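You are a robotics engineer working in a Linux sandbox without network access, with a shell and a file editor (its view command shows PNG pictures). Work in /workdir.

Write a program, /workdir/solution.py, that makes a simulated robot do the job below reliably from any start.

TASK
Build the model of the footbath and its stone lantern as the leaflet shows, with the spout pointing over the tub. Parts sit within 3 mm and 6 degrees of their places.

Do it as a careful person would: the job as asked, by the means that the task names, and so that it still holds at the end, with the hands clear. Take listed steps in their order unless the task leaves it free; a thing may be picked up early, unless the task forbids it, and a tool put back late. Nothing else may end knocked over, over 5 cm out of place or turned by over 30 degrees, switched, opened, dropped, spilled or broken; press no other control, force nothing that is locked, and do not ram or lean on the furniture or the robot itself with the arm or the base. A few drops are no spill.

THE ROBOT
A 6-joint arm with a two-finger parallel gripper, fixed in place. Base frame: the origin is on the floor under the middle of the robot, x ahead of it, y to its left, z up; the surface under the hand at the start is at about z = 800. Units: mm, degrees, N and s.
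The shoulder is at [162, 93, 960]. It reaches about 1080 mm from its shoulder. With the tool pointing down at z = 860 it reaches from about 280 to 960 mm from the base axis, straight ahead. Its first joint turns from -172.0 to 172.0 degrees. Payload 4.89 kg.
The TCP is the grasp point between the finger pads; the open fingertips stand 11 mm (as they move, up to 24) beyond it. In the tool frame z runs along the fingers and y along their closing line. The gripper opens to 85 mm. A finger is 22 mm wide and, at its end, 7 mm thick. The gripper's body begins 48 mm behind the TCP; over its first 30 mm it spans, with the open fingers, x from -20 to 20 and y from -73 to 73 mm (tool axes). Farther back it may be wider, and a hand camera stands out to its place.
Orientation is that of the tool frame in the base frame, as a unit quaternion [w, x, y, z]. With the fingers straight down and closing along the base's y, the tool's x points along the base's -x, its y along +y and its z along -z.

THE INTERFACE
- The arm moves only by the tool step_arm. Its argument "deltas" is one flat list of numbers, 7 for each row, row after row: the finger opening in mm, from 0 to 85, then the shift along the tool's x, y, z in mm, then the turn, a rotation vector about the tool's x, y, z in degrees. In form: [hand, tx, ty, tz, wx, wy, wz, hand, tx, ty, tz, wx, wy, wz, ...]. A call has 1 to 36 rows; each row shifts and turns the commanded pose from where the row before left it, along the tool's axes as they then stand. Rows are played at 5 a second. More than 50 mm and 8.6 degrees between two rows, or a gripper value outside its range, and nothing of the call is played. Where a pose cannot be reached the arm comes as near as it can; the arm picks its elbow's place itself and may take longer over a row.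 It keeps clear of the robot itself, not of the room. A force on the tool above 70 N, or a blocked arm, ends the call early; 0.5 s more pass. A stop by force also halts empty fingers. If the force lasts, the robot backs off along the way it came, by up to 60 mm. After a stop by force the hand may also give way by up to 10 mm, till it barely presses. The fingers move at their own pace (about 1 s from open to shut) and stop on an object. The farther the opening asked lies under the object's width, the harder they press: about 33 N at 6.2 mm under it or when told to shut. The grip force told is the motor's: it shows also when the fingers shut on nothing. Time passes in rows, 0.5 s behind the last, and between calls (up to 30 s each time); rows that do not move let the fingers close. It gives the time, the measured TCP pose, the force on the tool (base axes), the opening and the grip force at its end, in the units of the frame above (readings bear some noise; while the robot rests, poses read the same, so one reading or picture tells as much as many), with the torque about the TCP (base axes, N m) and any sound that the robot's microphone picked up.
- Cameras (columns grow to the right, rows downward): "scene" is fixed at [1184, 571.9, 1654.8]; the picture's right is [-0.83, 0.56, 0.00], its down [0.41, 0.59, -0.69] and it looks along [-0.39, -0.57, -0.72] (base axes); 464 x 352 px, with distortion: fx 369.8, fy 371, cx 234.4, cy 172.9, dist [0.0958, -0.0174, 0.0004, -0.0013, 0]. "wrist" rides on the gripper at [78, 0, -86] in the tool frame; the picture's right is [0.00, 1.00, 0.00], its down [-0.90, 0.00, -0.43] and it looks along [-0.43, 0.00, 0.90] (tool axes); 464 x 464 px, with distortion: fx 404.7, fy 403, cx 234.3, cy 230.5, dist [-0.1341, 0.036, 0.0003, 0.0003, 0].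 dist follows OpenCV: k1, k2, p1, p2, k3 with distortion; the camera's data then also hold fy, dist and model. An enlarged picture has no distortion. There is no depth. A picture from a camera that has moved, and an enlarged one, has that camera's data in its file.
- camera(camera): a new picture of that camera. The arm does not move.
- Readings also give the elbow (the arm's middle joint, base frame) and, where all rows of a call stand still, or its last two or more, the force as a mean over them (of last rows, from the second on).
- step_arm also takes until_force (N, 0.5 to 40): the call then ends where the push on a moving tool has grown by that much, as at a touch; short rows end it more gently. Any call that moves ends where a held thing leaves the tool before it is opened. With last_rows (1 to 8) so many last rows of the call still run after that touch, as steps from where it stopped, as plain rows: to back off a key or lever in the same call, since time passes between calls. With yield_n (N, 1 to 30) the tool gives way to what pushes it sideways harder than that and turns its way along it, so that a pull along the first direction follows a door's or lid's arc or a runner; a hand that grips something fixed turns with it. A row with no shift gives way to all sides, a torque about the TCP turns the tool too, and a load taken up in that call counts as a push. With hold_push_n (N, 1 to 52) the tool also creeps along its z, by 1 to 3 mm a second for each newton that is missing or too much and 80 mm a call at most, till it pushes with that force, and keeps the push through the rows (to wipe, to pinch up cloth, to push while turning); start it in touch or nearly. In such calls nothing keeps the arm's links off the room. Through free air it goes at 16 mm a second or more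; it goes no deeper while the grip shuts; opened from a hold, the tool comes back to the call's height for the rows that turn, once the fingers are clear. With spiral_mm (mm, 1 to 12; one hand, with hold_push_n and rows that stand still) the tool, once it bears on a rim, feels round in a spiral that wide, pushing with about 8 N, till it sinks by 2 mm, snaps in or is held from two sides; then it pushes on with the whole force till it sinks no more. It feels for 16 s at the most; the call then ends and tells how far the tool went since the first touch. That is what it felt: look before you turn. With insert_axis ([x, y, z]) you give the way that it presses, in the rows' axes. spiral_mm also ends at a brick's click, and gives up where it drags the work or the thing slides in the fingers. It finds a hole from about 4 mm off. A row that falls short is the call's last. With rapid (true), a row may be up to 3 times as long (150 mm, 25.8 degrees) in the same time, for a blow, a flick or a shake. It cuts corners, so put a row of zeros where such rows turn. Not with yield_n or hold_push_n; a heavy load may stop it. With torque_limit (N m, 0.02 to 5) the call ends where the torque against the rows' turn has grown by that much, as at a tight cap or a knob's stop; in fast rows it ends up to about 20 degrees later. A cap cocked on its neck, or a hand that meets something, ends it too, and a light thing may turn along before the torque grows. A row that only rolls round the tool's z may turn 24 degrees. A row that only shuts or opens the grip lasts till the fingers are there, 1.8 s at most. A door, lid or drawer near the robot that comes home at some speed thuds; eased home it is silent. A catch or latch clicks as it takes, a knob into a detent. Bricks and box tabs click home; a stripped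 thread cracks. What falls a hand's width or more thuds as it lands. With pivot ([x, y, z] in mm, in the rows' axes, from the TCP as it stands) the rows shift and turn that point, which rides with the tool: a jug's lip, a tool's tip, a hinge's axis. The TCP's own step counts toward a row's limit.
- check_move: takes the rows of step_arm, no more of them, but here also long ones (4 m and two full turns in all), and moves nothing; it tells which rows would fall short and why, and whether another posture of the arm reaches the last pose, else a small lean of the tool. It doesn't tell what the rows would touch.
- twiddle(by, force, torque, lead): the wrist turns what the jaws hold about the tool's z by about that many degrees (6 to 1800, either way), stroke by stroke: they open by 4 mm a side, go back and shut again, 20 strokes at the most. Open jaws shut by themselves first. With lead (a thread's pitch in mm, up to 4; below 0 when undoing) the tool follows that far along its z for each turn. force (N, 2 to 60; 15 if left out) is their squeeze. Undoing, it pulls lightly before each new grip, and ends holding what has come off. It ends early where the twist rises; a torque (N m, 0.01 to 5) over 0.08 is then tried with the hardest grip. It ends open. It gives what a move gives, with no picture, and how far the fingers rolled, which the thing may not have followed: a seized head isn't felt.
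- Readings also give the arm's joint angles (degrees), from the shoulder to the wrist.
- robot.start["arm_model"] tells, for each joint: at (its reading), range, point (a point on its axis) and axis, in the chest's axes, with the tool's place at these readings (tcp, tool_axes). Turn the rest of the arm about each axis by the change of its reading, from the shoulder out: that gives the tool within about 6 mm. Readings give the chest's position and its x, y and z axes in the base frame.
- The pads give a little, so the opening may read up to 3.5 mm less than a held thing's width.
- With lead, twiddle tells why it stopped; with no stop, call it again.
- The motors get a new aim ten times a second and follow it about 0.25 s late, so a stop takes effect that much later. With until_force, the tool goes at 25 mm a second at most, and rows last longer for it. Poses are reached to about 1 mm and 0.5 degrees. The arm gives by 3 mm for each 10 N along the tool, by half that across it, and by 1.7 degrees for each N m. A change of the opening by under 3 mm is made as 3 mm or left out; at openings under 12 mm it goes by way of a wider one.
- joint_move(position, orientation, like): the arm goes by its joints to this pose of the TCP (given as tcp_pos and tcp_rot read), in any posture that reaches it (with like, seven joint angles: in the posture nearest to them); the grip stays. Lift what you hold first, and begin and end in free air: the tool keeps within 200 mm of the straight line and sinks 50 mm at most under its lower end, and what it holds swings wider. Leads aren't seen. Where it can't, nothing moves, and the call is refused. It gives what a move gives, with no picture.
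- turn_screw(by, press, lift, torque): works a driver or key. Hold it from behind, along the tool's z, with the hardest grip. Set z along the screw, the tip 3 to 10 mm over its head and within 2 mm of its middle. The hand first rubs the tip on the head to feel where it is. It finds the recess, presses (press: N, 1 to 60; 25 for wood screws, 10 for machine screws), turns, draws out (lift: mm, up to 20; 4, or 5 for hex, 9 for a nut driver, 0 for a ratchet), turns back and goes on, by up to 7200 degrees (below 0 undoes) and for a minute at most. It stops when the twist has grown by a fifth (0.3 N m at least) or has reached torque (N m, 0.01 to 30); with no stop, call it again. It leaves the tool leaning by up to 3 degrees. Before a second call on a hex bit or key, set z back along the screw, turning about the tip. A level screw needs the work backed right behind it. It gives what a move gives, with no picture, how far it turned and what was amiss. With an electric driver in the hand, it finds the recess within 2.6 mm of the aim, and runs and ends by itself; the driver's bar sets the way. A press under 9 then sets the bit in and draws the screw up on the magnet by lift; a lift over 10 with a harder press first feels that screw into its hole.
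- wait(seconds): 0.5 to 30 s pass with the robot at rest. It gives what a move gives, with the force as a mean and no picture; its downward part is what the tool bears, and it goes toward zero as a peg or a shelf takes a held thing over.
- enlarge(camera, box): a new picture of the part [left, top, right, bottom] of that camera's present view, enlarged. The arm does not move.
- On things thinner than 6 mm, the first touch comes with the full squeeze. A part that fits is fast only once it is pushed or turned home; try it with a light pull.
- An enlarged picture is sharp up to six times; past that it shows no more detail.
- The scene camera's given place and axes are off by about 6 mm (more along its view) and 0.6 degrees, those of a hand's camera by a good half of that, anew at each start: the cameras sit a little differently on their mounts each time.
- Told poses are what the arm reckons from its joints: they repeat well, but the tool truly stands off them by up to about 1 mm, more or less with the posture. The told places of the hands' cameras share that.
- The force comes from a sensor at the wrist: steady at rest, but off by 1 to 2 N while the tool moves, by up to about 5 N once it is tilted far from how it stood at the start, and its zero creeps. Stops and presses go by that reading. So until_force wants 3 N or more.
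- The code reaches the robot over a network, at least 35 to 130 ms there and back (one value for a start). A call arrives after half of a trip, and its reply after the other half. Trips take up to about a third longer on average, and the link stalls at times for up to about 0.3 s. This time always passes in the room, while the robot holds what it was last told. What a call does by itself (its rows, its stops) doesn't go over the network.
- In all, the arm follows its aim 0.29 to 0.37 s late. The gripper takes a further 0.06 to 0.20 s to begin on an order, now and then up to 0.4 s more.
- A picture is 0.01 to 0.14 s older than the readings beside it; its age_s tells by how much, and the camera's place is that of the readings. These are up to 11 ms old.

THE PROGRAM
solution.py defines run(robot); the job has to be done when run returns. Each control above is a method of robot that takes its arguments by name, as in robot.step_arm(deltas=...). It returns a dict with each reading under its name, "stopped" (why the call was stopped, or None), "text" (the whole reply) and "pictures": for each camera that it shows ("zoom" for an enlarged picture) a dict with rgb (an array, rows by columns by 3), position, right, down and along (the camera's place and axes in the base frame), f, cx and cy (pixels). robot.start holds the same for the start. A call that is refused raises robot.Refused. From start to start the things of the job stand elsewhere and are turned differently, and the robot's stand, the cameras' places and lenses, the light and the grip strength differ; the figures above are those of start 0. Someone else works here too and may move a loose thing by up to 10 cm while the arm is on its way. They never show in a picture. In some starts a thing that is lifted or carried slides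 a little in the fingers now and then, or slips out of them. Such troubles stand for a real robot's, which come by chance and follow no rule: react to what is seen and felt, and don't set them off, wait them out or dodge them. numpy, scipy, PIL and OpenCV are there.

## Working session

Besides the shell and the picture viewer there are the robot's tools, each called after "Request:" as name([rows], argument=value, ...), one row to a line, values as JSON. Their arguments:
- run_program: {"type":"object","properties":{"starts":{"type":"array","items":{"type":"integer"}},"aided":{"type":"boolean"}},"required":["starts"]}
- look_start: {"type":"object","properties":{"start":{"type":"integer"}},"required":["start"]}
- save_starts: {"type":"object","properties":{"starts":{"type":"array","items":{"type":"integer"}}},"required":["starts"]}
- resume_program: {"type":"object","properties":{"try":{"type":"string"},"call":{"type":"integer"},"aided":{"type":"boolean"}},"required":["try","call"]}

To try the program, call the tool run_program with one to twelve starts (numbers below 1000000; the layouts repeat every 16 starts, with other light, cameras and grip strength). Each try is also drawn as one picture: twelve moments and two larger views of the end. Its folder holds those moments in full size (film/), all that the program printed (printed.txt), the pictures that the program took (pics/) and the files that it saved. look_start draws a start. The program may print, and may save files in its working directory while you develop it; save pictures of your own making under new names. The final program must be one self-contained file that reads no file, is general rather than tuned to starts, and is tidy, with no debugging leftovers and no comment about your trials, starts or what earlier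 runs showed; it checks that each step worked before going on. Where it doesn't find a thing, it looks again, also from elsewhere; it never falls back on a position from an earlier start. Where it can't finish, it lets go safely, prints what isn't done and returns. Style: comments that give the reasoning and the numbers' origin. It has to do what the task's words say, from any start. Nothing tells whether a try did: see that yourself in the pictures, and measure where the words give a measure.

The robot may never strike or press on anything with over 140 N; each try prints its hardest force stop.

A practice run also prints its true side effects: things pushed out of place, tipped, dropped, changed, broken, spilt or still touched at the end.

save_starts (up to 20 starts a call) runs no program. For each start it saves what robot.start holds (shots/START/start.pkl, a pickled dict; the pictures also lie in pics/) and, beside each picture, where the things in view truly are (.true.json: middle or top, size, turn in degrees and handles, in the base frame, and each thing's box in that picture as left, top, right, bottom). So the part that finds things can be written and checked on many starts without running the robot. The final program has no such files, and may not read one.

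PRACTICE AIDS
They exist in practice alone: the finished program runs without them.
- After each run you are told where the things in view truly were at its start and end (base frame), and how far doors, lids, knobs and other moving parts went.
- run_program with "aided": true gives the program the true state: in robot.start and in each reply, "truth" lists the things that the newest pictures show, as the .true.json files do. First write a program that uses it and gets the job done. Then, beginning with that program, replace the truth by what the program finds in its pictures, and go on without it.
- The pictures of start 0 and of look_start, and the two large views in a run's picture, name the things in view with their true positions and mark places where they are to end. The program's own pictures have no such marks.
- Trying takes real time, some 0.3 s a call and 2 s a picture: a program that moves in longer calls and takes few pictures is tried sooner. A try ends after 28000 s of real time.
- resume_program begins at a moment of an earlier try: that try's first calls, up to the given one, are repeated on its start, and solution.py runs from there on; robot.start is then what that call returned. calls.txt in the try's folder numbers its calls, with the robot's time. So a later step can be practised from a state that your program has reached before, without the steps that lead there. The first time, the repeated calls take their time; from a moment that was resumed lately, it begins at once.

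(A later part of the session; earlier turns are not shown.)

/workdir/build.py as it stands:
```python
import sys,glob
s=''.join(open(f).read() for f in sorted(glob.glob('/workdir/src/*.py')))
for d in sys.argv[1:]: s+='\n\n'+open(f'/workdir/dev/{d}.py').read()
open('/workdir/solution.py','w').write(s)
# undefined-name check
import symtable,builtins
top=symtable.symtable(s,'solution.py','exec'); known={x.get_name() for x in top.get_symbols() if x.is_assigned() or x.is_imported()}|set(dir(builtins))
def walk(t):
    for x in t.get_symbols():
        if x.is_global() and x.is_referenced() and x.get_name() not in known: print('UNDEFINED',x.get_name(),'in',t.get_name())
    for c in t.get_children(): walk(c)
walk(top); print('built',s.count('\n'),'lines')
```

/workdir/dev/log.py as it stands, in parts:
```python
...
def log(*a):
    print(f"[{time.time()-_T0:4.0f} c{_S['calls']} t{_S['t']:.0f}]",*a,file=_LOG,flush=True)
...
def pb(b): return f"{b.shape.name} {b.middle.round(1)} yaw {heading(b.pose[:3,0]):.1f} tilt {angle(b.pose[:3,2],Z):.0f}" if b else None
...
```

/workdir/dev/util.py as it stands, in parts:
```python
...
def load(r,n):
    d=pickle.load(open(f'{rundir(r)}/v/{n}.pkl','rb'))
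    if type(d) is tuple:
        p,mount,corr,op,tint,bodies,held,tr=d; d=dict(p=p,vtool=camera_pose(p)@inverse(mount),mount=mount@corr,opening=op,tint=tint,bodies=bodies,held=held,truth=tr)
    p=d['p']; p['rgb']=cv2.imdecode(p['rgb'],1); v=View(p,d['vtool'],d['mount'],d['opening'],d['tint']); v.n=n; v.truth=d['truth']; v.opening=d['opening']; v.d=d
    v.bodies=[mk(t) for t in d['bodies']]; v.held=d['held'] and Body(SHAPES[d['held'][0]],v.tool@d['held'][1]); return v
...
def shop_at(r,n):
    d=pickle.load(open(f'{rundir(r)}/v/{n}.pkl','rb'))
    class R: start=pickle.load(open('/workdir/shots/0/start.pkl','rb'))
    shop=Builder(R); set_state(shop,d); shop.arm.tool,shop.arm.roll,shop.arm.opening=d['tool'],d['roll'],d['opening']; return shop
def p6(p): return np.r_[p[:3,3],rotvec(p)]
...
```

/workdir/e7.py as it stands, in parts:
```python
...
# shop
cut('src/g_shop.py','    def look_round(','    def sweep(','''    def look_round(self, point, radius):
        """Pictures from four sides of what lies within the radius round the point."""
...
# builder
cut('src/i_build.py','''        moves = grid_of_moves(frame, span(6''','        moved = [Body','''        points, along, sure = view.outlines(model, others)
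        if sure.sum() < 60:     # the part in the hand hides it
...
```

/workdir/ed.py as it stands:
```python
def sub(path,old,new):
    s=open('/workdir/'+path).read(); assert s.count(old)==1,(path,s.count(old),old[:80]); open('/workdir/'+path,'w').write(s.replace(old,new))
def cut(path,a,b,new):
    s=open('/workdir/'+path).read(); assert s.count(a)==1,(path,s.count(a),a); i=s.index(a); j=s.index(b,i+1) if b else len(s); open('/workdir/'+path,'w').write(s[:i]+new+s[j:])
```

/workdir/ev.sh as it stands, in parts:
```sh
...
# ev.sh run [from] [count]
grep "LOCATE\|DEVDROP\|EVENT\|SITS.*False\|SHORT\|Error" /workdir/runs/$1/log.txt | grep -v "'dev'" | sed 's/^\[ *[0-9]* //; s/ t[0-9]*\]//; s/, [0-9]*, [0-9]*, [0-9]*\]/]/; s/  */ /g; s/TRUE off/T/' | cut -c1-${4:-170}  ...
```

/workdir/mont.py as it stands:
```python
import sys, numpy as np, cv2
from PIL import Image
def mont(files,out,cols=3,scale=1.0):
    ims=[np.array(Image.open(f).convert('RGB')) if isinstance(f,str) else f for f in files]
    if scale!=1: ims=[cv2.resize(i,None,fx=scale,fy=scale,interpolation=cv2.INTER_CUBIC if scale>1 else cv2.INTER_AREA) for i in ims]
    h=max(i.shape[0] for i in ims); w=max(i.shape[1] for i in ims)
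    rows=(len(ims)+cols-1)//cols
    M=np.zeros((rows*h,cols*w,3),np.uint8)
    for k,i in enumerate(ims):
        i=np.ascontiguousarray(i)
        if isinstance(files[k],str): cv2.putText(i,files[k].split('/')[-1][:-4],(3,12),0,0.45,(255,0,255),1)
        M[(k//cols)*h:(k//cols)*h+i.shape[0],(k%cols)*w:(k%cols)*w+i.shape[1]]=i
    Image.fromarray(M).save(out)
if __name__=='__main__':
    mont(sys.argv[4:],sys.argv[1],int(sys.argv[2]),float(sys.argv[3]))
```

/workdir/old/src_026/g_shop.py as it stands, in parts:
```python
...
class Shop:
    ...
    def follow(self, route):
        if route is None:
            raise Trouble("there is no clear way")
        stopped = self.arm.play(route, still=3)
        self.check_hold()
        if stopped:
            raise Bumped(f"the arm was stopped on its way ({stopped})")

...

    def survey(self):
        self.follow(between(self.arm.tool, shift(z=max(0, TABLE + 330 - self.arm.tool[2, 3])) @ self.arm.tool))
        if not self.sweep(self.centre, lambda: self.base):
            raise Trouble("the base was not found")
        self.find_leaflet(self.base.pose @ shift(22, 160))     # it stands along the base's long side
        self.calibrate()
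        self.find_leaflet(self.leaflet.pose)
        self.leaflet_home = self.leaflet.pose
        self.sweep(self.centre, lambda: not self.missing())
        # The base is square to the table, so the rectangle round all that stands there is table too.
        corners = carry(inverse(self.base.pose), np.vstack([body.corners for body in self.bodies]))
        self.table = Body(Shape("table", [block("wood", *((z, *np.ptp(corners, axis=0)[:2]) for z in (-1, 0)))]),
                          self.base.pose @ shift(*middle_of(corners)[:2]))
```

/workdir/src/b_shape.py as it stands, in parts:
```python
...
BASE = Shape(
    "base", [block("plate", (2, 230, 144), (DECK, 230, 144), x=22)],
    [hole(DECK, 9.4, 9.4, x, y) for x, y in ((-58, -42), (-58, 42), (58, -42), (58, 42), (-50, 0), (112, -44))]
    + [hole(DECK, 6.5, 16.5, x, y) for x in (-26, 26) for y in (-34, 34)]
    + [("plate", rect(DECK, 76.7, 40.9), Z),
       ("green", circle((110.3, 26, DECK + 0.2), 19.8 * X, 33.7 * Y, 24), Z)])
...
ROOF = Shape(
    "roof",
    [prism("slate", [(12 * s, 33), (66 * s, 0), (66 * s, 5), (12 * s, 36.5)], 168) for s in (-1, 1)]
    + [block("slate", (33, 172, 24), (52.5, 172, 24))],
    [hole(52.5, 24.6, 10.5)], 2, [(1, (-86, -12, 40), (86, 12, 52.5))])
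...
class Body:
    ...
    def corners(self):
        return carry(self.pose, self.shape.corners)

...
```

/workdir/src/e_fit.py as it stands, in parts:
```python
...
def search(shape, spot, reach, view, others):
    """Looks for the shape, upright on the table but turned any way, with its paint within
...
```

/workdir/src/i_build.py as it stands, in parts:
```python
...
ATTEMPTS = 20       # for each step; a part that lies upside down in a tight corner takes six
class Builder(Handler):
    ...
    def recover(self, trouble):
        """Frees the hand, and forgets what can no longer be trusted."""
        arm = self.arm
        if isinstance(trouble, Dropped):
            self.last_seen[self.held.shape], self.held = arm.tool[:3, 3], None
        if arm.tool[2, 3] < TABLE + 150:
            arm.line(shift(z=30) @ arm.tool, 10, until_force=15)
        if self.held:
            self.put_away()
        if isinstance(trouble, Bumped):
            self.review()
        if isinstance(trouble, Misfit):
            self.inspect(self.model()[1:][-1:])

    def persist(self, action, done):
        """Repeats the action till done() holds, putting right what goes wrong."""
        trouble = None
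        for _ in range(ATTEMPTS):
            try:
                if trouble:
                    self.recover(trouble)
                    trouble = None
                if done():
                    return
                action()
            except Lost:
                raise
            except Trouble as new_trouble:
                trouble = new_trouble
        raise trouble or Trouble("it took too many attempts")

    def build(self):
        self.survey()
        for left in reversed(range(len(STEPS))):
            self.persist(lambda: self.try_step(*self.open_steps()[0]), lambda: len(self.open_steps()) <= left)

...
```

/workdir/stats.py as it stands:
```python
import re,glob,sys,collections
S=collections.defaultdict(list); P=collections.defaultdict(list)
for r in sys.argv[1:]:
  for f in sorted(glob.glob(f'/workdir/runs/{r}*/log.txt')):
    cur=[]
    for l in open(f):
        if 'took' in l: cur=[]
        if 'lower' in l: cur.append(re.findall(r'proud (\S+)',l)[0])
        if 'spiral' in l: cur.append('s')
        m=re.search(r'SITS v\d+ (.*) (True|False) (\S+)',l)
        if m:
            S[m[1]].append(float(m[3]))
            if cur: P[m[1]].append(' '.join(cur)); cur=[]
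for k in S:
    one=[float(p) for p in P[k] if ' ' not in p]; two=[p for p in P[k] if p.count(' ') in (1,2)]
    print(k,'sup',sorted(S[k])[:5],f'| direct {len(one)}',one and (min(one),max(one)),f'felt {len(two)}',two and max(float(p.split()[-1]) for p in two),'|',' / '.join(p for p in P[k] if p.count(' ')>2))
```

```bash
cd /workdir && cat > e8.py <<'EOF'
from ed import *
sub('src/g_shop.py','''    def survey(self):
        self.follow(''','''    def survey(self):
        """Finds the base, the leaflet and the parts, knowing nothing beforehand."""
        self.bodies, self.base, self.rack, self.leaflet = [], None, None, None
        self.follow(''')
sub('src/i_build.py','''        if isinstance(trouble, Bumped):
''','''        if isinstance(trouble, Bumped) and self.table:
''')
sub('src/i_build.py','''    def persist(self, action, done):
''','''    def persist(self, action, done, attempts=ATTEMPTS):
''')
sub('src/i_build.py','for _ in range(ATTEMPTS):','for _ in range(attempts):')
sub('src/i_build.py','''        self.survey()
        for left''','''        self.persist(self.survey, lambda: self.table, 4)
        for left''')
EOF
python3 e8.py && python3 build.py log && cp -r src old/src_030
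```

```text
built 2208 lines
```

Request:
run_program(starts=[96,99,100,105,111,102], aided=true)

```text
start 96: the program ran to its end; ended at 866 s after 465 calls; force stops 0; side effects: none; picture: runs/030_start96/film.png
truly, at the start (base frame, mm): model tub middle [869.0, -268.0, 808.0], turned 50.0 degrees; model bench middle [870.0, -145.0, 813.0], turned -154.0 degrees; model bench middle [666.0, -259.0, 813.0], turned 42.0 degrees; model post middle [760.0, -496.0, 855.0], turned 88.0 degrees; model post middle [762.0, -446.0, 855.0], turned 88.0 degrees; model post middle [764.0, -396.0, 855.0], turned 88.0 degrees; model post middle [766.0, -346.0, 855.0], turned 88.0 degrees; bamboo spout middle [921.0, -497.0, 820.0], turned -50.0 degrees; short beam middle [904.0, -41.0, 805.0], turned -152.0 degrees; white gable middle [806.0, -472.0, 833.0], turned 88.0 degrees; short beam middle [875.0, 38.0, 805.0], turned -167.0 degrees; white gable middle [810.0, -372.0, 833.0], turned 88.0 degrees; long beam middle [923.0, 217.0, 805.0], turned 99.0 degrees; long beam middle [824.0, 174.0, 805.0], turned 66.0 degrees; long beam middle [811.0, 330.0, 805.0], turned -133.0 degrees; model roof middle [597.0, 268.0, 827.0], turned -99.0 degrees
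truly, at the end (base frame, mm): model tub middle [725.0, -112.0, 820.0], turned 90.0 degrees; model bench middle [691.0, -112.0, 825.0], turned 90.0 degrees; model bench middle [759.0, -112.0, 825.0], turned 90.0 degrees; model post middle [767.0, -170.0, 855.0], turned 90.0 degrees; model post middle [767.0, -54.0, 855.0], turned 90.0 degrees; model post middle [683.0, -170.0, 855.0], turned 89.0 degrees; bamboo spout middle [725.0, -152.0, 828.0], turned 90.0 degrees; short beam middle [725.0, -170.0, 885.0], turned 180.0 degrees; white gable middle [725.0, -170.0, 906.0], turned 180.0 degrees; long beam middle [683.0, -112.0, 896.0], turned 90.0 degrees; long beam middle [767.0, -113.0, 896.0], turned -90.0 degrees; model roof middle [726.0, -113.0, 920.0], turned -90.0 degrees; steam vent middle [726.0, -113.0, 956.0], turned 90.0 degrees; stone pillar middle [770.0, -1.0, 831.0], turned 180.0 degrees; stone hat middle [769.0, -1.0, 879.0], turned -90.0 degrees; model base middle [725.0, -90.0, 809.0], turned 90.0 degrees
The footbath and its lantern are built.
1:c67 shove False spout [ 919.5 -496.7  820. ] yaw -50.0 tilt 0 | 1:c67 slide 333.0 | 1:c74 park roof [ 589.8 -482.4  826.2] yaw 0.0 tilt 0 | 14:c333 shove True long beam [922.8 216.7 805.5] yaw 99.4 tilt 0 | 20:c453 slide 0.0

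start 99: the program ran to its end; ended at 1054 s after 494 calls; force stops 0; side effects: none; picture: runs/030_start99/film.png
truly, at the start (base frame, mm): model tub middle [561.0, -469.0, 808.0], turned -78.0 degrees; model bench middle [756.0, -244.0, 813.0], turned -61.0 degrees; model bench middle [603.0, -376.0, 813.0], turned 45.0 degrees; model post middle [665.0, -621.0, 855.0], turned 89.0 degrees; model post middle [666.0, -571.0, 855.0], turned 89.0 degrees; model post middle [668.0, -521.0, 855.0], turned 89.0 degrees; model post middle [669.0, -471.0, 855.0], turned 89.0 degrees; bamboo spout middle [683.0, -400.0, 820.0], turned -179.0 degrees; short beam middle [783.0, 28.0, 805.0], turned 77.0 degrees; white gable middle [711.0, -597.0, 833.0], turned 89.0 degrees; short beam middle [811.0, -154.0, 805.0], turned -92.0 degrees; white gable middle [713.0, -497.0, 833.0], turned 89.0 degrees; long beam middle [713.0, 249.0, 805.0], turned 88.0 degrees; long beam middle [819.0, 196.0, 805.0], turned 89.0 degrees; long beam middle [566.0, 254.0, 805.0], turned -170.0 degrees; model roof middle [607.0, 92.0, 827.0], turned 89.0 degrees
truly, at the end (base frame, mm): model tub middle [626.0, -212.0, 820.0], turned -90.0 degrees; model bench middle [660.0, -212.0, 825.0], turned 90.0 degrees; model post middle [668.0, -270.0, 855.0], turned 90.0 degrees; model post middle [668.0, -154.0, 855.0], turned 89.0 degrees; model post middle [584.0, -270.0, 855.0], turned 90.0 degrees; bamboo spout middle [626.0, -252.0, 828.0], turned 90.0 degrees; short beam middle [626.0, -270.0, 885.0], turned 180.0 degrees; long beam middle [584.0, -212.0, 896.0], turned 90.0 degrees; model roof middle [627.0, -211.0, 920.0], turned 90.0 degrees; steam vent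 middle [627.0, -211.0, 956.0], turned 91.0 degrees; stone pillar middle [670.0, -100.0, 831.0], turned 0.0 degrees; stone light box middle [670.0, -101.0, 859.0], turned 0.0 degrees; stone hat middle [670.0, -101.0, 879.0], turned -90.0 degrees; model base middle [626.0, -190.0, 809.0], turned 90.0 degrees; leaflet middle [393.0, -168.0, 933.0], turned 90.0 degrees
The footbath and its lantern are built.
13:c288 slide -179.0 | 16:c364 slide 300.0 | 16:c376 slide 300.0 | 17:c405 slide 421.0 | 20:c470 slide 0.0 | 20:c482 slide 0.0

start 100: the program ran to its end; ended at 1250 s after 648 calls; force stops 0; side effects: none; picture: runs/030_start100/film.png
truly, at the start (base frame, mm): model tub middle [864.0, -76.0, 808.0], turned 77.0 degrees; model bench middle [677.0, -219.0, 813.0], turned -123.0 degrees; model bench middle [614.0, -365.0, 813.0], turned -1.0 degrees; model post middle [770.0, -460.0, 855.0], turned 90.0 degrees; model post middle [770.0, -410.0, 855.0], turned 90.0 degrees; model post middle [770.0, -360.0, 855.0], turned 90.0 degrees; model post middle [770.0, -310.0, 855.0], turned 90.0 degrees; bamboo spout middle [847.0, -566.0, 820.0], turned 27.0 degrees; short beam middle [884.0, 161.0, 805.0], turned 109.0 degrees; white gable middle [815.0, -435.0, 833.0], turned 90.0 degrees; short beam middle [717.0, 132.0, 805.0], turned -172.0 degrees; white gable middle [815.0, -335.0, 833.0], turned 90.0 degrees; long beam middle [911.0, 379.0, 805.0], turned 74.0 degrees; long beam middle [751.0, 264.0, 805.0], turned 104.0 degrees; long beam middle [812.0, 271.0, 805.0], turned 86.0 degrees; model roof middle [591.0, 354.0, 827.0], turned -30.0 degrees
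truly, at the end (base frame, mm): model tub middle [722.0, -62.0, 820.0], turned 90.0 degrees; model bench middle [757.0, -62.0, 825.0], turned 89.0 degrees; model post middle [764.0, -120.0, 855.0], turned 89.0 degrees; model post middle [765.0, -4.0, 855.0], turned 90.0 degrees; model post middle [680.0, -120.0, 855.0], turned 89.0 degrees; bamboo spout middle [722.0, -102.0, 828.0], turned 90.0 degrees; short beam middle [722.0, -120.0, 885.0], turned 180.0 degrees; model roof middle [723.0, -62.0, 920.0], turned 89.0 degrees; steam vent middle [723.0, -62.0, 956.0], turned -91.0 degrees; stone pillar middle [768.0, 50.0, 831.0], turned 89.0 degrees; stone light box middle [767.0, 49.0, 859.0], turned 179.0 degrees; stone hat middle [767.0, 50.0, 879.0], turned -1.0 degrees; model base middle [723.0, -40.0, 809.0], turned 90.0 degrees; leaflet middle [482.0, -85.0, 933.0], turned 88.0 degrees
The footbath and its lantern are built.
1:c77 shove False spout [ 846.  -566.3  820. ] yaw 26.9 tilt 0 | 1:c77 slide 153.0 | 1:c84 park roof [ 461.3 -401.   826.2] yaw 0.0 tilt 0 | 9:c260 Dropped('it left the fingers') | 9:c272 slide 422.0 | 9:c291 park short beam [841.2  19.1 857. ] yaw -150.0 tilt 90 | 15:c515 Misfit('it did not go into its joint') | 15:c515 park roof [721.1 179.  826.2] yaw -0.0 tilt 0 | 17:c574 park stone pillar [ 781.2 -241.   822.8] yaw 90.0 tilt 0 | 20:c635 slide 0.0

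start 105: the program ran to its end; ended at 958 s after 494 calls; force stops 0; side effects: none; picture: runs/030_start105/film.png
truly, at the start (base frame, mm): model tub middle [789.0, -298.0, 808.0], turned 170.0 degrees; model bench middle [862.0, -511.0, 813.0], turned 98.0 degrees; model bench middle [650.0, -459.0, 813.0], turned -137.0 degrees; model post middle [720.0, -560.0, 855.0], turned 90.0 degrees; model post middle [720.0, -510.0, 855.0], turned 90.0 degrees; model post middle [720.0, -460.0, 855.0], turned 90.0 degrees; model post middle [720.0, -410.0, 855.0], turned 90.0 degrees; bamboo spout middle [880.0, -267.0, 820.0], turned 72.0 degrees; short beam middle [704.0, 58.0, 805.0], turned 144.0 degrees; white gable middle [765.0, -535.0, 833.0], turned 90.0 degrees; short beam middle [830.0, -110.0, 805.0], turned 46.0 degrees; white gable middle [765.0, -435.0, 833.0], turned 90.0 degrees; long beam middle [868.0, 176.0, 805.0], turned 72.0 degrees; long beam middle [797.0, 251.0, 805.0], turned 90.0 degrees; long beam middle [734.0, 197.0, 805.0], turned 95.0 degrees; model roof middle [512.0, 201.0, 827.0], turned -151.0 degrees
truly, at the end (base frame, mm): model tub middle [675.0, -162.0, 820.0], turned 90.0 degrees; model bench middle [710.0, -162.0, 825.0], turned -90.0 degrees; model bench middle [642.0, -162.0, 825.0], turned -90.0 degrees; model post middle [718.0, -220.0, 855.0], turned 90.0 degrees; model post middle [717.0, -104.0, 855.0], turned 90.0 degrees; model post middle [633.0, -220.0, 855.0], turned 90.0 degrees; bamboo spout middle [675.0, -203.0, 828.0], turned 90.0 degrees; white gable middle [676.0, -220.0, 906.0], turned 180.0 degrees; short beam middle [676.0, -220.0, 885.0], turned 0.0 degrees; long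 beam middle [633.0, -162.0, 896.0], turned 90.0 degrees; model roof middle [677.0, -162.0, 920.0], turned 90.0 degrees; steam vent middle [677.0, -162.0, 956.0], turned -90.0 degrees; stone pillar middle [720.0, -50.0, 831.0], turned -90.0 degrees; stone light box middle [720.0, -51.0, 859.0], turned 180.0 degrees; stone hat middle [721.0, -51.0, 879.0], turned 0.0 degrees; model base middle [676.0, -140.0, 809.0], turned 90.0 degrees
The footbath and its lantern are built.
0:c56 Dropped('it left the fingers') | 3:c122 shove False bench [ 861.3 -511.1  812.5] yaw 97.8 tilt 0 | 3:c122 slide -320.0 | 3:c129 park stone hat [ 622.5 -551.1  813.5] yaw 30.0 tilt 0 | 16:c388 park steam vent [ 663.1 -311.2  819. ] yaw 30.0 tilt 0 | 17:c413 slide 69.0 | 20:c482 slide 0.0

start 111: the program ran to its end; ended at 1603 s after 639 calls; force stops 0; side effects: none; picture: runs/030_start111/film.png
truly, at the start (base frame, mm): model tub middle [768.0, -486.0, 808.0], turned -121.0 degrees; model bench middle [366.0, -549.0, 813.0], turned 104.0 degrees; model bench middle [485.0, -391.0, 813.0], turned -138.0 degrees; model post middle [727.0, -365.0, 855.0], turned -134.0 degrees; model post middle [692.0, -400.0, 855.0], turned -134.0 degrees; model post middle [657.0, -436.0, 855.0], turned -134.0 degrees; model post middle [622.0, -472.0, 855.0], turned -134.0 degrees; bamboo spout middle [559.0, -299.0, 820.0], turned 98.0 degrees; short beam middle [404.0, -605.0, 805.0], turned 36.0 degrees; white gable middle [677.0, -351.0, 833.0], turned -134.0 degrees; short beam middle [302.0, -795.0, 805.0], turned -132.0 degrees; white gable middle [607.0, -422.0, 833.0], turned -134.0 degrees; long beam middle [39.0, -852.0, 805.0], turned 24.0 degrees; long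 beam middle [233.0, -744.0, 805.0], turned -136.0 degrees; long beam middle [200.0, -834.0, 805.0], turned -136.0 degrees; model roof middle [292.0, -998.0, 827.0], turned -2.0 degrees
truly, at the end (base frame, mm): model tub middle [521.0, -645.0, 820.0], turned -135.0 degrees; model bench middle [545.0, -669.0, 825.0], turned 45.0 degrees; model bench middle [497.0, -621.0, 825.0], turned -135.0 degrees; model post middle [532.0, -575.0, 855.0], turned -135.0 degrees; model post middle [450.0, -657.0, 855.0], turned -135.0 degrees; model post middle [591.0, -633.0, 855.0], turned -135.0 degrees; model post middle [510.0, -716.0, 855.0], turned -135.0 degrees; bamboo spout middle [549.0, -617.0, 828.0], turned -135.0 degrees; short beam middle [562.0, -604.0, 885.0], turned -45.0 degrees; white gable middle [562.0, -604.0, 906.0], turned 135.0 degrees; short beam middle [480.0, -686.0, 885.0], turned -45.0 degrees; white gable middle [480.0, -686.0, 906.0], turned 135.0 degrees; long beam middle [521.0, -645.0, 927.0], turned 45.0 degrees; long beam middle [550.0, -675.0, 896.0], turned -135.0 degrees; long beam middle [491.0, -616.0, 896.0], turned -135.0 degrees; model roof middle [292.0, -998.0, 827.0], turned -2.0 degrees
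Stopped, as it took too many attempts. Not set: roof, steam vent, stone pillar, light box, stone hat
15:c352 shove True roof [ 292.9 -997.2  826.2] yaw -2.4 tilt 0 | 15:c367 shove True roof [ 292.2 -997.2  826. ] yaw 177.4 tilt 1 | 15:c382 shove True roof [ 293.3 -997.2  826.2] yaw -2.3 tilt 0 | 15:c397 shove True roof [ 292.2 -997.4  825.8] yaw 177.4 tilt 1 | 15:c412 shove True roof [ 292.4 -997.2  825.8] yaw 177.4 tilt 1 | 15:c427 shove True roof [ 292.  -997.4  825.4] yaw -2.6 tilt 1 | 15:c442 shove True roof [ 293.2 -997.1  826.3] yaw 177.7 tilt 0 | 15:c457 shove True roof [ 292.4 -997.2  8

start 102: the program ran to its end; ended at 1065 s after 518 calls; force stops 0; side effects: none; picture: runs/030_start102/film.png
truly, at the start (base frame, mm): model tub middle [858.0, -86.0, 808.0], turned 135.0 degrees; model bench middle [903.0, -192.0, 813.0], turned 19.0 degrees; model bench middle [616.0, -425.0, 813.0], turned -61.0 degrees; model post middle [801.0, -493.0, 855.0], turned 85.0 degrees; model post middle [805.0, -443.0, 855.0], turned 85.0 degrees; model post middle [810.0, -393.0, 855.0], turned 85.0 degrees; model post middle [814.0, -344.0, 855.0], turned 85.0 degrees; bamboo spout middle [693.0, -379.0, 820.0], turned -1.0 degrees; short beam middle [877.0, 63.0, 805.0], turned -23.0 degrees; white gable middle [848.0, -472.0, 833.0], turned 85.0 degrees; short beam middle [711.0, 98.0, 805.0], turned -51.0 degrees; white gable middle [857.0, -373.0, 833.0], turned 85.0 degrees; long beam middle [863.0, 295.0, 805.0], turned 88.0 degrees; long beam middle [913.0, 266.0, 805.0], turned 102.0 degrees; long beam middle [773.0, 244.0, 805.0], turned 65.0 degrees; model roof middle [620.0, 313.0, 827.0], turned -2.0 degrees
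truly, at the end (base frame, mm): model tub middle [725.0, -112.0, 820.0], turned 90.0 degrees; model post middle [767.0, -54.0, 855.0], turned 90.0 degrees; model post middle [684.0, -54.0, 855.0], turned 90.0 degrees; short beam middle [726.0, -55.0, 885.0], turned 0.0 degrees; model roof middle [726.0, -113.0, 920.0], turned -90.0 degrees; steam vent middle [726.0, -112.0, 956.0], turned 90.0 degrees; stone pillar middle [770.0, 0.0, 831.0], turned -90.0 degrees; stone light box middle [770.0, -1.0, 859.0], turned 0.0 degrees; stone hat middle [770.0, 0.0, 879.0], turned -91.0 degrees; leaflet middle [519.0, -71.0, 933.0], turned 90.0 degrees; model base middle [725.0, -90.0, 809.0], turned 90.0 degrees
The footbath and its lantern are built.
13:c311 park gable [ 780.3 -275.   825.5] yaw 180.0 tilt 0 | 14:c336 slide -149.0 | 19:c438 slide -30.0 | 19:c451 Trouble('no grip on it is clear') | 19:c452 slide 180.0 | 19:c470 park stone hat [ 740.3 -335.   813.5] yaw 90.0 tilt 0 | 20:c495 slide 0.0 | 20:c506 slide 0.0
```

```bash
cd /workdir; grep -n "STEP 15" -A14 runs/030_start111/log.txt | head -24 | cut -c1-220; python3 stats.py 030; cat > t25.py <<'EOF'
exec(open('dev/util.py').read())
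import re
n=[re.search(r' c(\d+) ',l)[1] for l in open('runs/030_start111/log.txt') if 'STEP 15' in l][0]
shop=shop_at('030_start111','c'+n)
roof=[b for b in shop.bodies if b.shape is ROOF][0]
print(pb(roof), roof.corners.min(0), roof.corners.max(0))
EOF
python3 t25.py
```

```text
277:[ 524 c348 t588] STEP 15 roof
278-[ 557 c350 t610]     step_arm 8 {'until_force': 5} -> - tcp [  298.7 -1018.2   879.9] F [-1.95  0.96  1.82] op 0.0  
279-[ 560 c351 t616]     step_arm 16 {'until_force': 15} -> - tcp [ 266.6 -886.8  879.8] F [-2.01  1.58  2.19] op 0.0  
280-[ 561 c352 t618] EVENT shove True roof [ 292.9 -997.2  826.2] yaw -2.4 tilt 0
281:[ 561 c352 t618] STEP 15 roof
282-[ 564 c354 t625] face [ 260. -864.  820.] 430 True roll -111.2 3.3s next v146 missing 1
283-[ 566 c356 t628] face [ 301. -997.  802.] 372.00579532732644 True roll -125.5 1.2s next v147 missing 1
284-[ 568 c358 t630] face [ 301. -997.  802.] 372.00579532732644 True roll -112.6 1.3s next v148 missing 1
285-[ 570 c360 t633] face [ 301. -997.  802.] 372.00579532732644 True roll -162.9 1.2s next v149 missing 1
286-[ 572 c362 t636] face [ 301. -997.  802.] 372.00579532732644 True roll -171.8 1.4s next v150 missing 1
287-[ 576 c363 t636] LOCATE roof [ 301. -997.  802.] [147, 148, 149, 150] 0.73 roof [ 292.2 -997.2  826. ] yaw 177.4 tilt 1 TRUE off [-0.2 -0.8  1. ] tilt 0 (mine 1) 3.7s
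288-[ 602 c365 t663]     step_arm 7 {'until_force': 5} -> - tcp [  297.6 -1018.5   879.3] F [-1.91  1.61  2.35] op 0.0  
289-[ 606 c366 t670]     step_arm 16 {'until_force': 15} -> - tcp [ 267.  -887.4  879.3] F [-1.77  1.4   1.43] op 0.0  
290-[ 607 c367 t671] EVENT shove True roof [ 292.2 -997.2  826. ] yaw 177.4 tilt 1
291:[ 607 c367 t671] STEP 15 roof
292-[ 610 c369 t678] face [ 260. -864.  820.] 430 True roll -111.7 3.5s next v151 missing 1
293-[ 612 c371 t681] face [ 301. -997.  802.] 372.00579532732644 True roll -125.9 1.1s next v152 missing 1
294-[ 614 c373 t684] face [ 301. -997.  802.] 372.00579532732644 True roll -112.5 1.2s next v153 missing 1
295-[ 615 c375 t687] face [ 301. -997.  802.] 372.00579532732644 True roll -162.7 1.2s next v154 missing 1
296-[ 617 c377 t690] face [ 301. -997.  802.] 372.00579532732644 True roll -171.7 1.5s next v155 missing 1
297-[ 623 c378 t690] LOCATE roof [ 301. -997.  802.] [152, 153, 154, 155] 0.70 roof [ 293.3 -997.2  826.2] yaw -2.3 tilt 0 TRUE off [-1.3 -0.8  0.8] tilt 0 (mine 0) 4.7s
298-[ 649 c380 t716]     step_arm 8 {'until_force': 5} -> - tcp [  298.2 -1018.1   879.3] F [-2.29  1.57  1.97] op 0.0  
299-[ 652 c381 t722]     step_arm 16 {'until_force': 15} -> - tcp [ 267.6 -887.4  881.2] F [-2.55  1.31  1.88] op 0.0  
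300-[ 653 c382 t724] EVENT shove True roof [ 293.3 -997.2  826.2] yaw -2.3 tilt 0
tub sup [0.96, 0.98, 0.98, 0.99, 0.99] | direct 5 (-0.3, 0.6) felt 1 0.6 | 
spout sup [0.92, 0.95, 0.96, 0.97, 0.97] | direct 3 (0.3, 0.5) felt 3 -0.0 | 
bench sup [0.95, 0.96, 0.97, 0.97, 0.98] | direct 10 (-0.1, 0.5) felt 2 0.5 | 
post sup [0.94, 0.94, 0.94, 0.95, 0.96] | direct 21 (-0.3, 1.0) felt 3 0.3 | 
short beam sup [0.97, 0.97, 0.97, 0.98, 0.99] | direct 12 (-0.1, 1.0) felt 0 [] | 
long beam sup [0.81, 0.93, 0.96, 0.96, 0.97] | direct 18 (-0.7, 1.2) felt 0 [] | 4.6 2.5 5.3 3.8 2.8 5.2 6.1 5.2 5.4 4.6 2.6 5.1 5.7 5.8 6.1 5.5 6.4 7.0 5.6 5.8 5.9 6.1 5.9
gable sup [0.98, 0.98, 0.98, 0.99, 0.99] | direct 12 (-0.1, 1.2) felt 0 [] | 
roof sup [0.85, 0.87, 0.89, 0.93, 0.93] | direct 4 (-0.1, 0.4) felt 0 [] | 5.9 3.9 3.0 -0.2
steam vent sup [0.94, 0.97, 0.97, 1.0, 1.0] | direct 5 (0.4, 1.1) felt 0 [] | 
stone pillar sup [0.87, 0.93, 0.96, 0.96, 0.97] | direct 4 (0.6, 0.9) felt 1 0.3 | 
light box sup [0.94, 0.97, 0.97, 0.98, 0.98] | direct 5 (0.4, 1.0) felt 0 [] | 
stone hat sup [0.82, 0.92, 0.94, 0.94, 0.96] | direct 5 (0.2, 0.6) felt 0 [] | 
roof [ 292.9 -997.2  826.2] yaw -2.4 tilt 0 [  206.24 -1066.67   799.98] [ 379.62 -927.76  852.49]
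```

```bash
cd /workdir && awk '/STEP 15/{f=1} /STEP 16/{f=0} f' runs/030_start100/log.txt | grep -v "face\|refine" | sed 's/^\[ *[0-9]* //; s/ t[0-9]*\]//; s/  */ /g' | cut -c1-190 | (head -32; echo ...; tail -24)
```

```text
c407 STEP 15 roof
c407 plan roof [ 460.8 -400.2 826.2] yaw -0.0 tilt 0 w 24.0 at [ 0. 0. 60.] lean [0, 0] cost 1.26 rolls [-59, -107] 0.8s
c409 track v160 0.78 roof [ 460.7 -400.5 826.2] yaw 0.1 tilt 0 moved [-0.08 -0.26 -0.02] TRUE off [-0.7 -0.5 0.8] tilt 0 (mine 0)
c409 plan roof [ 460.7 -400.5 826.2] yaw 0.1 tilt 0 w 24.0 at [ 0. 0. 60.] lean [0, 0] cost 1.26 rolls [-59, -107] 1.0s
c411 step_arm 8 {'until_force': 5} -> - tcp [ 460.2 -400.2 860.4] F [ 0.81 -0.9 0.55] op 32.0 
c412 track v161 0.83 roof [ 460.6 -400.2 826.3] yaw 0.0 tilt 0 moved [-0.18 0.27 0.05] TRUE off [-0.6 -0.8 0.7] tilt 0 (mine 0)
c414 took; opening 23.9 held vs grip [-0.37 0. 0.49 0. 0. 0. ]
c416 inhand v162 [-0.22 -0.02 0.51 0.06 -0.02 0.38] sup 0.88 TRUE off [-0.2 -0.8 1. ] tilt 0 (mine 0) 0.9s
c419 inhand v164 [-0.18 -0.01 0.54 0.1 -0.05 0.44] sup 0.87 TRUE off [ 0.1 -0.5 0.2] tilt 0 (mine 0) 1.0s
c421 step_arm 10 {'until_force': 4} -> stopped in row 7: touch tcp [723.1 -62.7 958.8] F [ 0.5 -1. 0.5] op 23.9 
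c421 lower 4: proud 4.6 off [ 0.67 -0.35]
c422 step_arm 9 {'until_force': 12} -> stopped in row 8: touch tcp [722.9 -63.2 956.7] F [ 0.3 -1.1 1.3] op 23.9 
c422 lower 12: proud 2.5 off [-0.2 -0.5]
c425 inhand v165 [ 0.5 0.11 0.4 0.08 -1.03 0.01] sup 0.89 TRUE off [-0.1 0.3 1.1] tilt 2 (mine 1) 0.8s
c427 step_arm 11 {'until_force': 4} -> stopped in row 6: touch tcp [723.1 -59.9 959.3] F [ 0.7 -1.1 1.1] op 23.9 
c427 lower 4: proud 5.3 off [0.53 0.25]
c430 inhand v166 [ 0.39 0.26 0.42 0.12 -1.06 -0.21] sup 0.93 TRUE off [ 0.8 -0.2 0.4] tilt 0 (mine 0) 0.1s
c432 step_arm 10 {'until_force': 4} -> stopped in row 7: touch tcp [722.7 -63. 957.8] F [ 0.8 -1.2 1. ] op 23.9 
c432 lower 4: proud 3.8 off [0.01 0.27]
c433 step_arm 8 {'until_force': 12} -> stopped in row 7: touch tcp [722.8 -63.7 956.8] F [ 0.9 -0.8 2.5] op 23.9 
c433 lower 12: proud 2.8 off [ 0.1 -0.7]
c436 inhand v167 [ 0.85 0.33 0.36 0.15 -2.22 -0.24] sup 0.92 TRUE off [ 0.6 -0.2 1. ] tilt 2 (mine 1) 0.9s
c438 step_arm 10 {'until_force': 4} -> stopped in row 6: touch tcp [723.6 -60.5 959.2] F [ 0.9 -1. 0.4] op 23.9 
c438 lower 4: proud 5.2 off [-0.49 -0.41]
c441 inhand v168 [ 0.86 0.37 0.36 0.18 -2.22 -0.24] sup 0.93 TRUE off [ 0.2 -0. 1.1] tilt 0 (mine 0) 0.0s
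c443 step_arm 10 {'until_force': 4} -> stopped in row 5: touch tcp [721.6 -60.4 960.1] F [ 1. -1.5 1.4] op 23.9 
c443 lower 4: proud 6.1 off [0.07 0.13]
c446 inhand v169 [ 0.88 0.39 0.36 0.2 -2.21 -0.24] sup 0.92 TRUE off [0.9 0.1 0.5] tilt 0 (mine 0) 0.0s
c448 step_arm 10 {'until_force': 4} -> stopped in row 6: touch tcp [724. -61.8 959.2] F [ 0.5 -0.4 -0.4] op 23.9 
c448 lower 4: proud 5.2 off [-0.14 0.24]
c451 inhand v170 [ 0.89 0.38 0.36 0.21 -2.22 -0.25] sup 0.93 TRUE off [0.6 0.3 0.6] tilt 1 (mine 0) 0.0s
c453 step_arm 10 {'until_force': 4} -> stopped in row 5: touch tcp [721.8 -61.8 959.4] F [ 1. -0.6 -0.7] op 23.9 
...
```

```bash
cd /workdir && awk '/STEP 15/{f=1} /STEP 16/{f=0} f' runs/030_start100/log.txt | grep -v "face\|refine" | sed 's/^\[ *[0-9]* //; s/ t[0-9]*\]//; s/  */ /g' | cut -c1-190 > o1.txt; grep "touch" o1.txt | sed 's/.*until_force.: //; s/} -> stopped in row .*touch tcp//; s/F.*//' | tr '\n' ' '; echo; tail -18 o1.txt; for s in 96 99 102 105; do awk '/STEP 15/{f=1} /STEP 16/{f=0} f' runs/030_start$s/log.txt | grep "touch\|inhand\|SITS" | tail -3| sed 's/^\[ *[0-9]* //; s/ t[0-9]*\]//; s/  */ /g' | cut -c1-150; done; cat > t25.py <<'EOF'
exec(open('dev/util.py').read())
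for n in (158,159,162,163,164):
    v=load('030_start100',n); b=[x for x in v.bodies if x.shape is BASE][0]
    print(n,p6(b.pose),[(t['name'],t['centre'],t['yaw'],t['tilt']) for t in v.truth or [] if t['name'] in('long beam','white gable','model roof')])
EOF
python3 t25.py
```

```text
4 [723.1 -62.7 958.8]  12 [722.9 -63.2 956.7]  4 [723.1 -59.9 959.3]  4 [722.7 -63. 957.8]  12 [722.8 -63.7 956.8]  4 [723.6 -60.5 959.2]  4 [721.6 -60.4 960.1]  4 [724. -61.8 959.2]  4 [721.8 -61.8 959.4]  4 [722.4 -58.2 958.6]  12 [722.9 -58.2 956.6]  4 [723.2 -64.3 958.6]  4 [724.5 -60.1 959.2]  4 [722.1 -61.1 959.3]  4 [724.4 -64.5 959.6]  4 [722.5 -63.9 959. ]  4 [725.1 -62.2 959.9]  4 [720.9 -62.2 960.5]  4 [723.9 -58.6 959.1]  4 [722. -58.7 959.3]  4 [723.9 -65.5 959.4]  4 [721.6 -65.6 959.6]  3 [721.1 178.2 860.7]  4 [722.8 -62.3 953.9]  
c515 EVENT park roof [721.1 179. 826.2] yaw -0.0 tilt 0
c517 inhand v183 [ 0.12 0.54 -0.15 0.39 -1.22 0.05] sup 0.84 TRUE off [-0.1 -0.4 0.6] tilt 1 (mine 1) 0.2s
c519 step_arm 14 {'until_force': 3} -> stopped in row 9: touch tcp [721.1 178.2 860.7] F [ 1. -1.3 -0.4] op 23.9 
c519 lower 3: proud 5.9 off [-0.16 -0.3 ]
c522 track v184 0.84 roof [721. 178.2 826.2] yaw -0.1 tilt 0 moved [-0.17 -0.81 -0.03] TRUE off [ 0. -0.2 0.8] tilt 0 (mine 0)
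c531 SITS v188 long beam True 0.81 TRUE off [ 0.3 0.1 -0.1] tilt 0 (mine 0)
c531 STEP 15 roof
c531 plan roof [721. 178.2 826.2] yaw -0.1 tilt 0 w 24.0 at [ 0. 0. 60.] lean [0, 0] cost 1.26 rolls [4, 73] 0.2s
c533 track v189 0.85 roof [720.8 178.3 826.2] yaw -0.1 tilt 0 moved [-0.19 0.09 -0.04] TRUE off [ 0.2 -0.3 0.8] tilt 0 (mine 0)
c533 plan roof [720.8 178.3 826.2] yaw -0.1 tilt 0 w 24.0 at [ 0. 0. 60.] lean [0, 0] cost 1.26 rolls [4, 73] 0.2s
c535 step_arm 7 {'until_force': 5} -> - tcp [720.9 178.2 860.2] F [ 0.31 -1.21 0.79] op 32.4 
c536 track v190 0.84 roof [720.7 178.3 826.3] yaw -0.2 tilt 0 moved [-0.08 -0. 0.07] TRUE off [ 0.3 -0.3 0.7] tilt 0 (mine 0)
c538 took; opening 23.9 held vs grip [0.18 0. 0.3 0. 0.24 0. ]
c540 inhand v191 [ 0.21 -0.08 0.27 -0.06 -0.12 -0.07] sup 0.93 TRUE off [ 0. -0.3 0.9] tilt 0 (mine 0) 0.4s
c543 inhand v193 [ 0.21 -0.11 0.27 -0.09 -0.13 -0.1 ] sup 0.93 TRUE off [ 0.2 -0. 0. ] tilt 0 (mine 0) 0.0s
c545 step_arm 10 {'until_force': 4} -> stopped in row 9: touch tcp [722.8 -62.3 953.9] F [ 0.3 -1.1 1.2] op 23.9 
c545 lower 4: proud 0.1 off [-0.04 -0.01]
c549 SITS v195 roof True 0.93 TRUE off [-0.1 0.3 0.3] tilt 0 (mine 0)
c374 inhand v152 [ 0.52 -0.36 -0.45 -0.11 -0. 0.17] sup 0.81 TRUE off [ 0. -0.1 0.2] tilt 0 (mine 0) 0.4s
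c376 step_arm 10 {'until_force': 4} -> stopped in row 9: touch tcp [ 726. -113.5 953.4] F [-0.4 0.2 0. ] op 23.9 
c380 SITS v154 roof True 0.85 TRUE off [ 0. -0.1 -0.1] tilt 0 (mine 0)
c358 inhand v146 [-0.22 -0.29 -0.13 -0.14 1.04 0.34] sup 0.88 TRUE off [ 0. 0.4 -1.1] tilt 2 (mine 2) 0.4s
c360 step_arm 10 {'until_force': 4} -> stopped in row 9: touch tcp [ 627.3 -210.8 953.8] F [-1.2 0.5 -0.3] op 24.0 
c364 SITS v148 roof True 0.93 TRUE off [-0.6 0.6 -0.2] tilt 0 (mine 0)
c377 inhand v158 [ 0.97 -0.02 6.51 0.03 -0.72 0.17] sup 0.93 TRUE off [-0.1 1.4 -0.3] tilt 1 (mine 0) 0.1s
c379 step_arm 10 {'until_force': 4} -> stopped in row 9: touch tcp [ 725.5 -113.2 960.5] F [-0.3 0. 0.2] op 24.1 
c383 SITS v160 roof True 0.87 TRUE off [0.4 0.6 0.2] tilt 0 (mine 0)
c375 inhand v154 [ 0.45 -0.14 7.09 -0.11 -0.63 0.3 ] sup 0.92 TRUE off [-0.4 0.7 0.3] tilt 0 (mine 0) 0.0s
c377 step_arm 11 {'until_force': 4} -> stopped in row 10: touch tcp [ 676.7 -162.3 961.4] F [0.5 0.6 0.8] op 24.0 
c381 SITS v156 roof True 0.89 TRUE off [-0.5 0.5 0. ] tilt 0 (mine 0)
158 [722.41 -61.87 799.71   0.01  -0.    89.6 ] [('white gable', [722.0, -120.0, 906.0], 179.0, 0), ('white gable', [723.0, -4.0, 906.0], -1.0, 0), ('long beam', [722.0, -62.0, 927.0], 90.0, 0), ('long beam', [681.0, -62.0, 896.0], 89.0, 0), ('long beam', [765.0, -63.0, 896.0], 89.0, 0), ('model roof', [460.0, -401.0, 827.0], 180.0, 0)]
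159 [722.43 -62.13 799.63   0.01  -0.    89.61] [('white gable', [722.0, -120.0, 906.0], 179.0, 0), ('white gable', [723.0, -4.0, 906.0], -1.0, 0), ('long beam', [722.0, -62.0, 927.0], 90.0, 0), ('long beam', [681.0, -62.0, 896.0], 89.0, 0), ('long beam', [765.0, -63.0, 896.0], 89.0, 0), ('model roof', [460.0, -401.0, 827.0], 180.0, 0)]
162 [722.43 -62.13 799.63   0.01  -0.    89.61] [('white gable', [722.0, -120.0, 906.0], 179.0, 0), ('white gable', [723.0, -4.0, 906.0], -1.0, 0), ('long beam', [722.0, -62.0, 927.0], 90.0, 0), ('long beam', [681.0, -62.0, 896.0], 89.0, 0), ('long beam', [765.0, -63.0, 896.0], 89.0, 0), ('model roof', [723.0, -64.0, 972.0], -91.0, 0)]
163 [722.43 -62.13 799.63   0.01  -0.    89.61] [('white gable', [722.0, -120.0, 906.0], 179.0, 0), ('white gable', [723.0, -4.0, 906.0], -1.0, 0), ('long beam', [722.0, -62.0, 927.0], 90.0, 0), ('long beam', [681.0, -62.0, 896.0], 89.0, 0), ('long beam', [765.0, -63.0, 896.0], 89.0, 0), ('model roof', [723.0, -64.0, 972.0], -91.0, 0)]
164 [722.43 -62.13 799.63   0.01  -0.    89.61] [('white gable', [722.0, -120.0, 906.0], 179.0, 0), ('white gable', [723.0, -4.0, 906.0], -1.0, 0), ('long beam', [722.0, -62.0, 927.0], 90.0, 0), ('long beam', [681.0, -62.0, 896.0], 89.0, 0), ('long beam', [765.0, -63.0, 896.0], 89.0, 0), ('model roof', [722.0, -62.0, 930.0], -90.0, 0)]
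```

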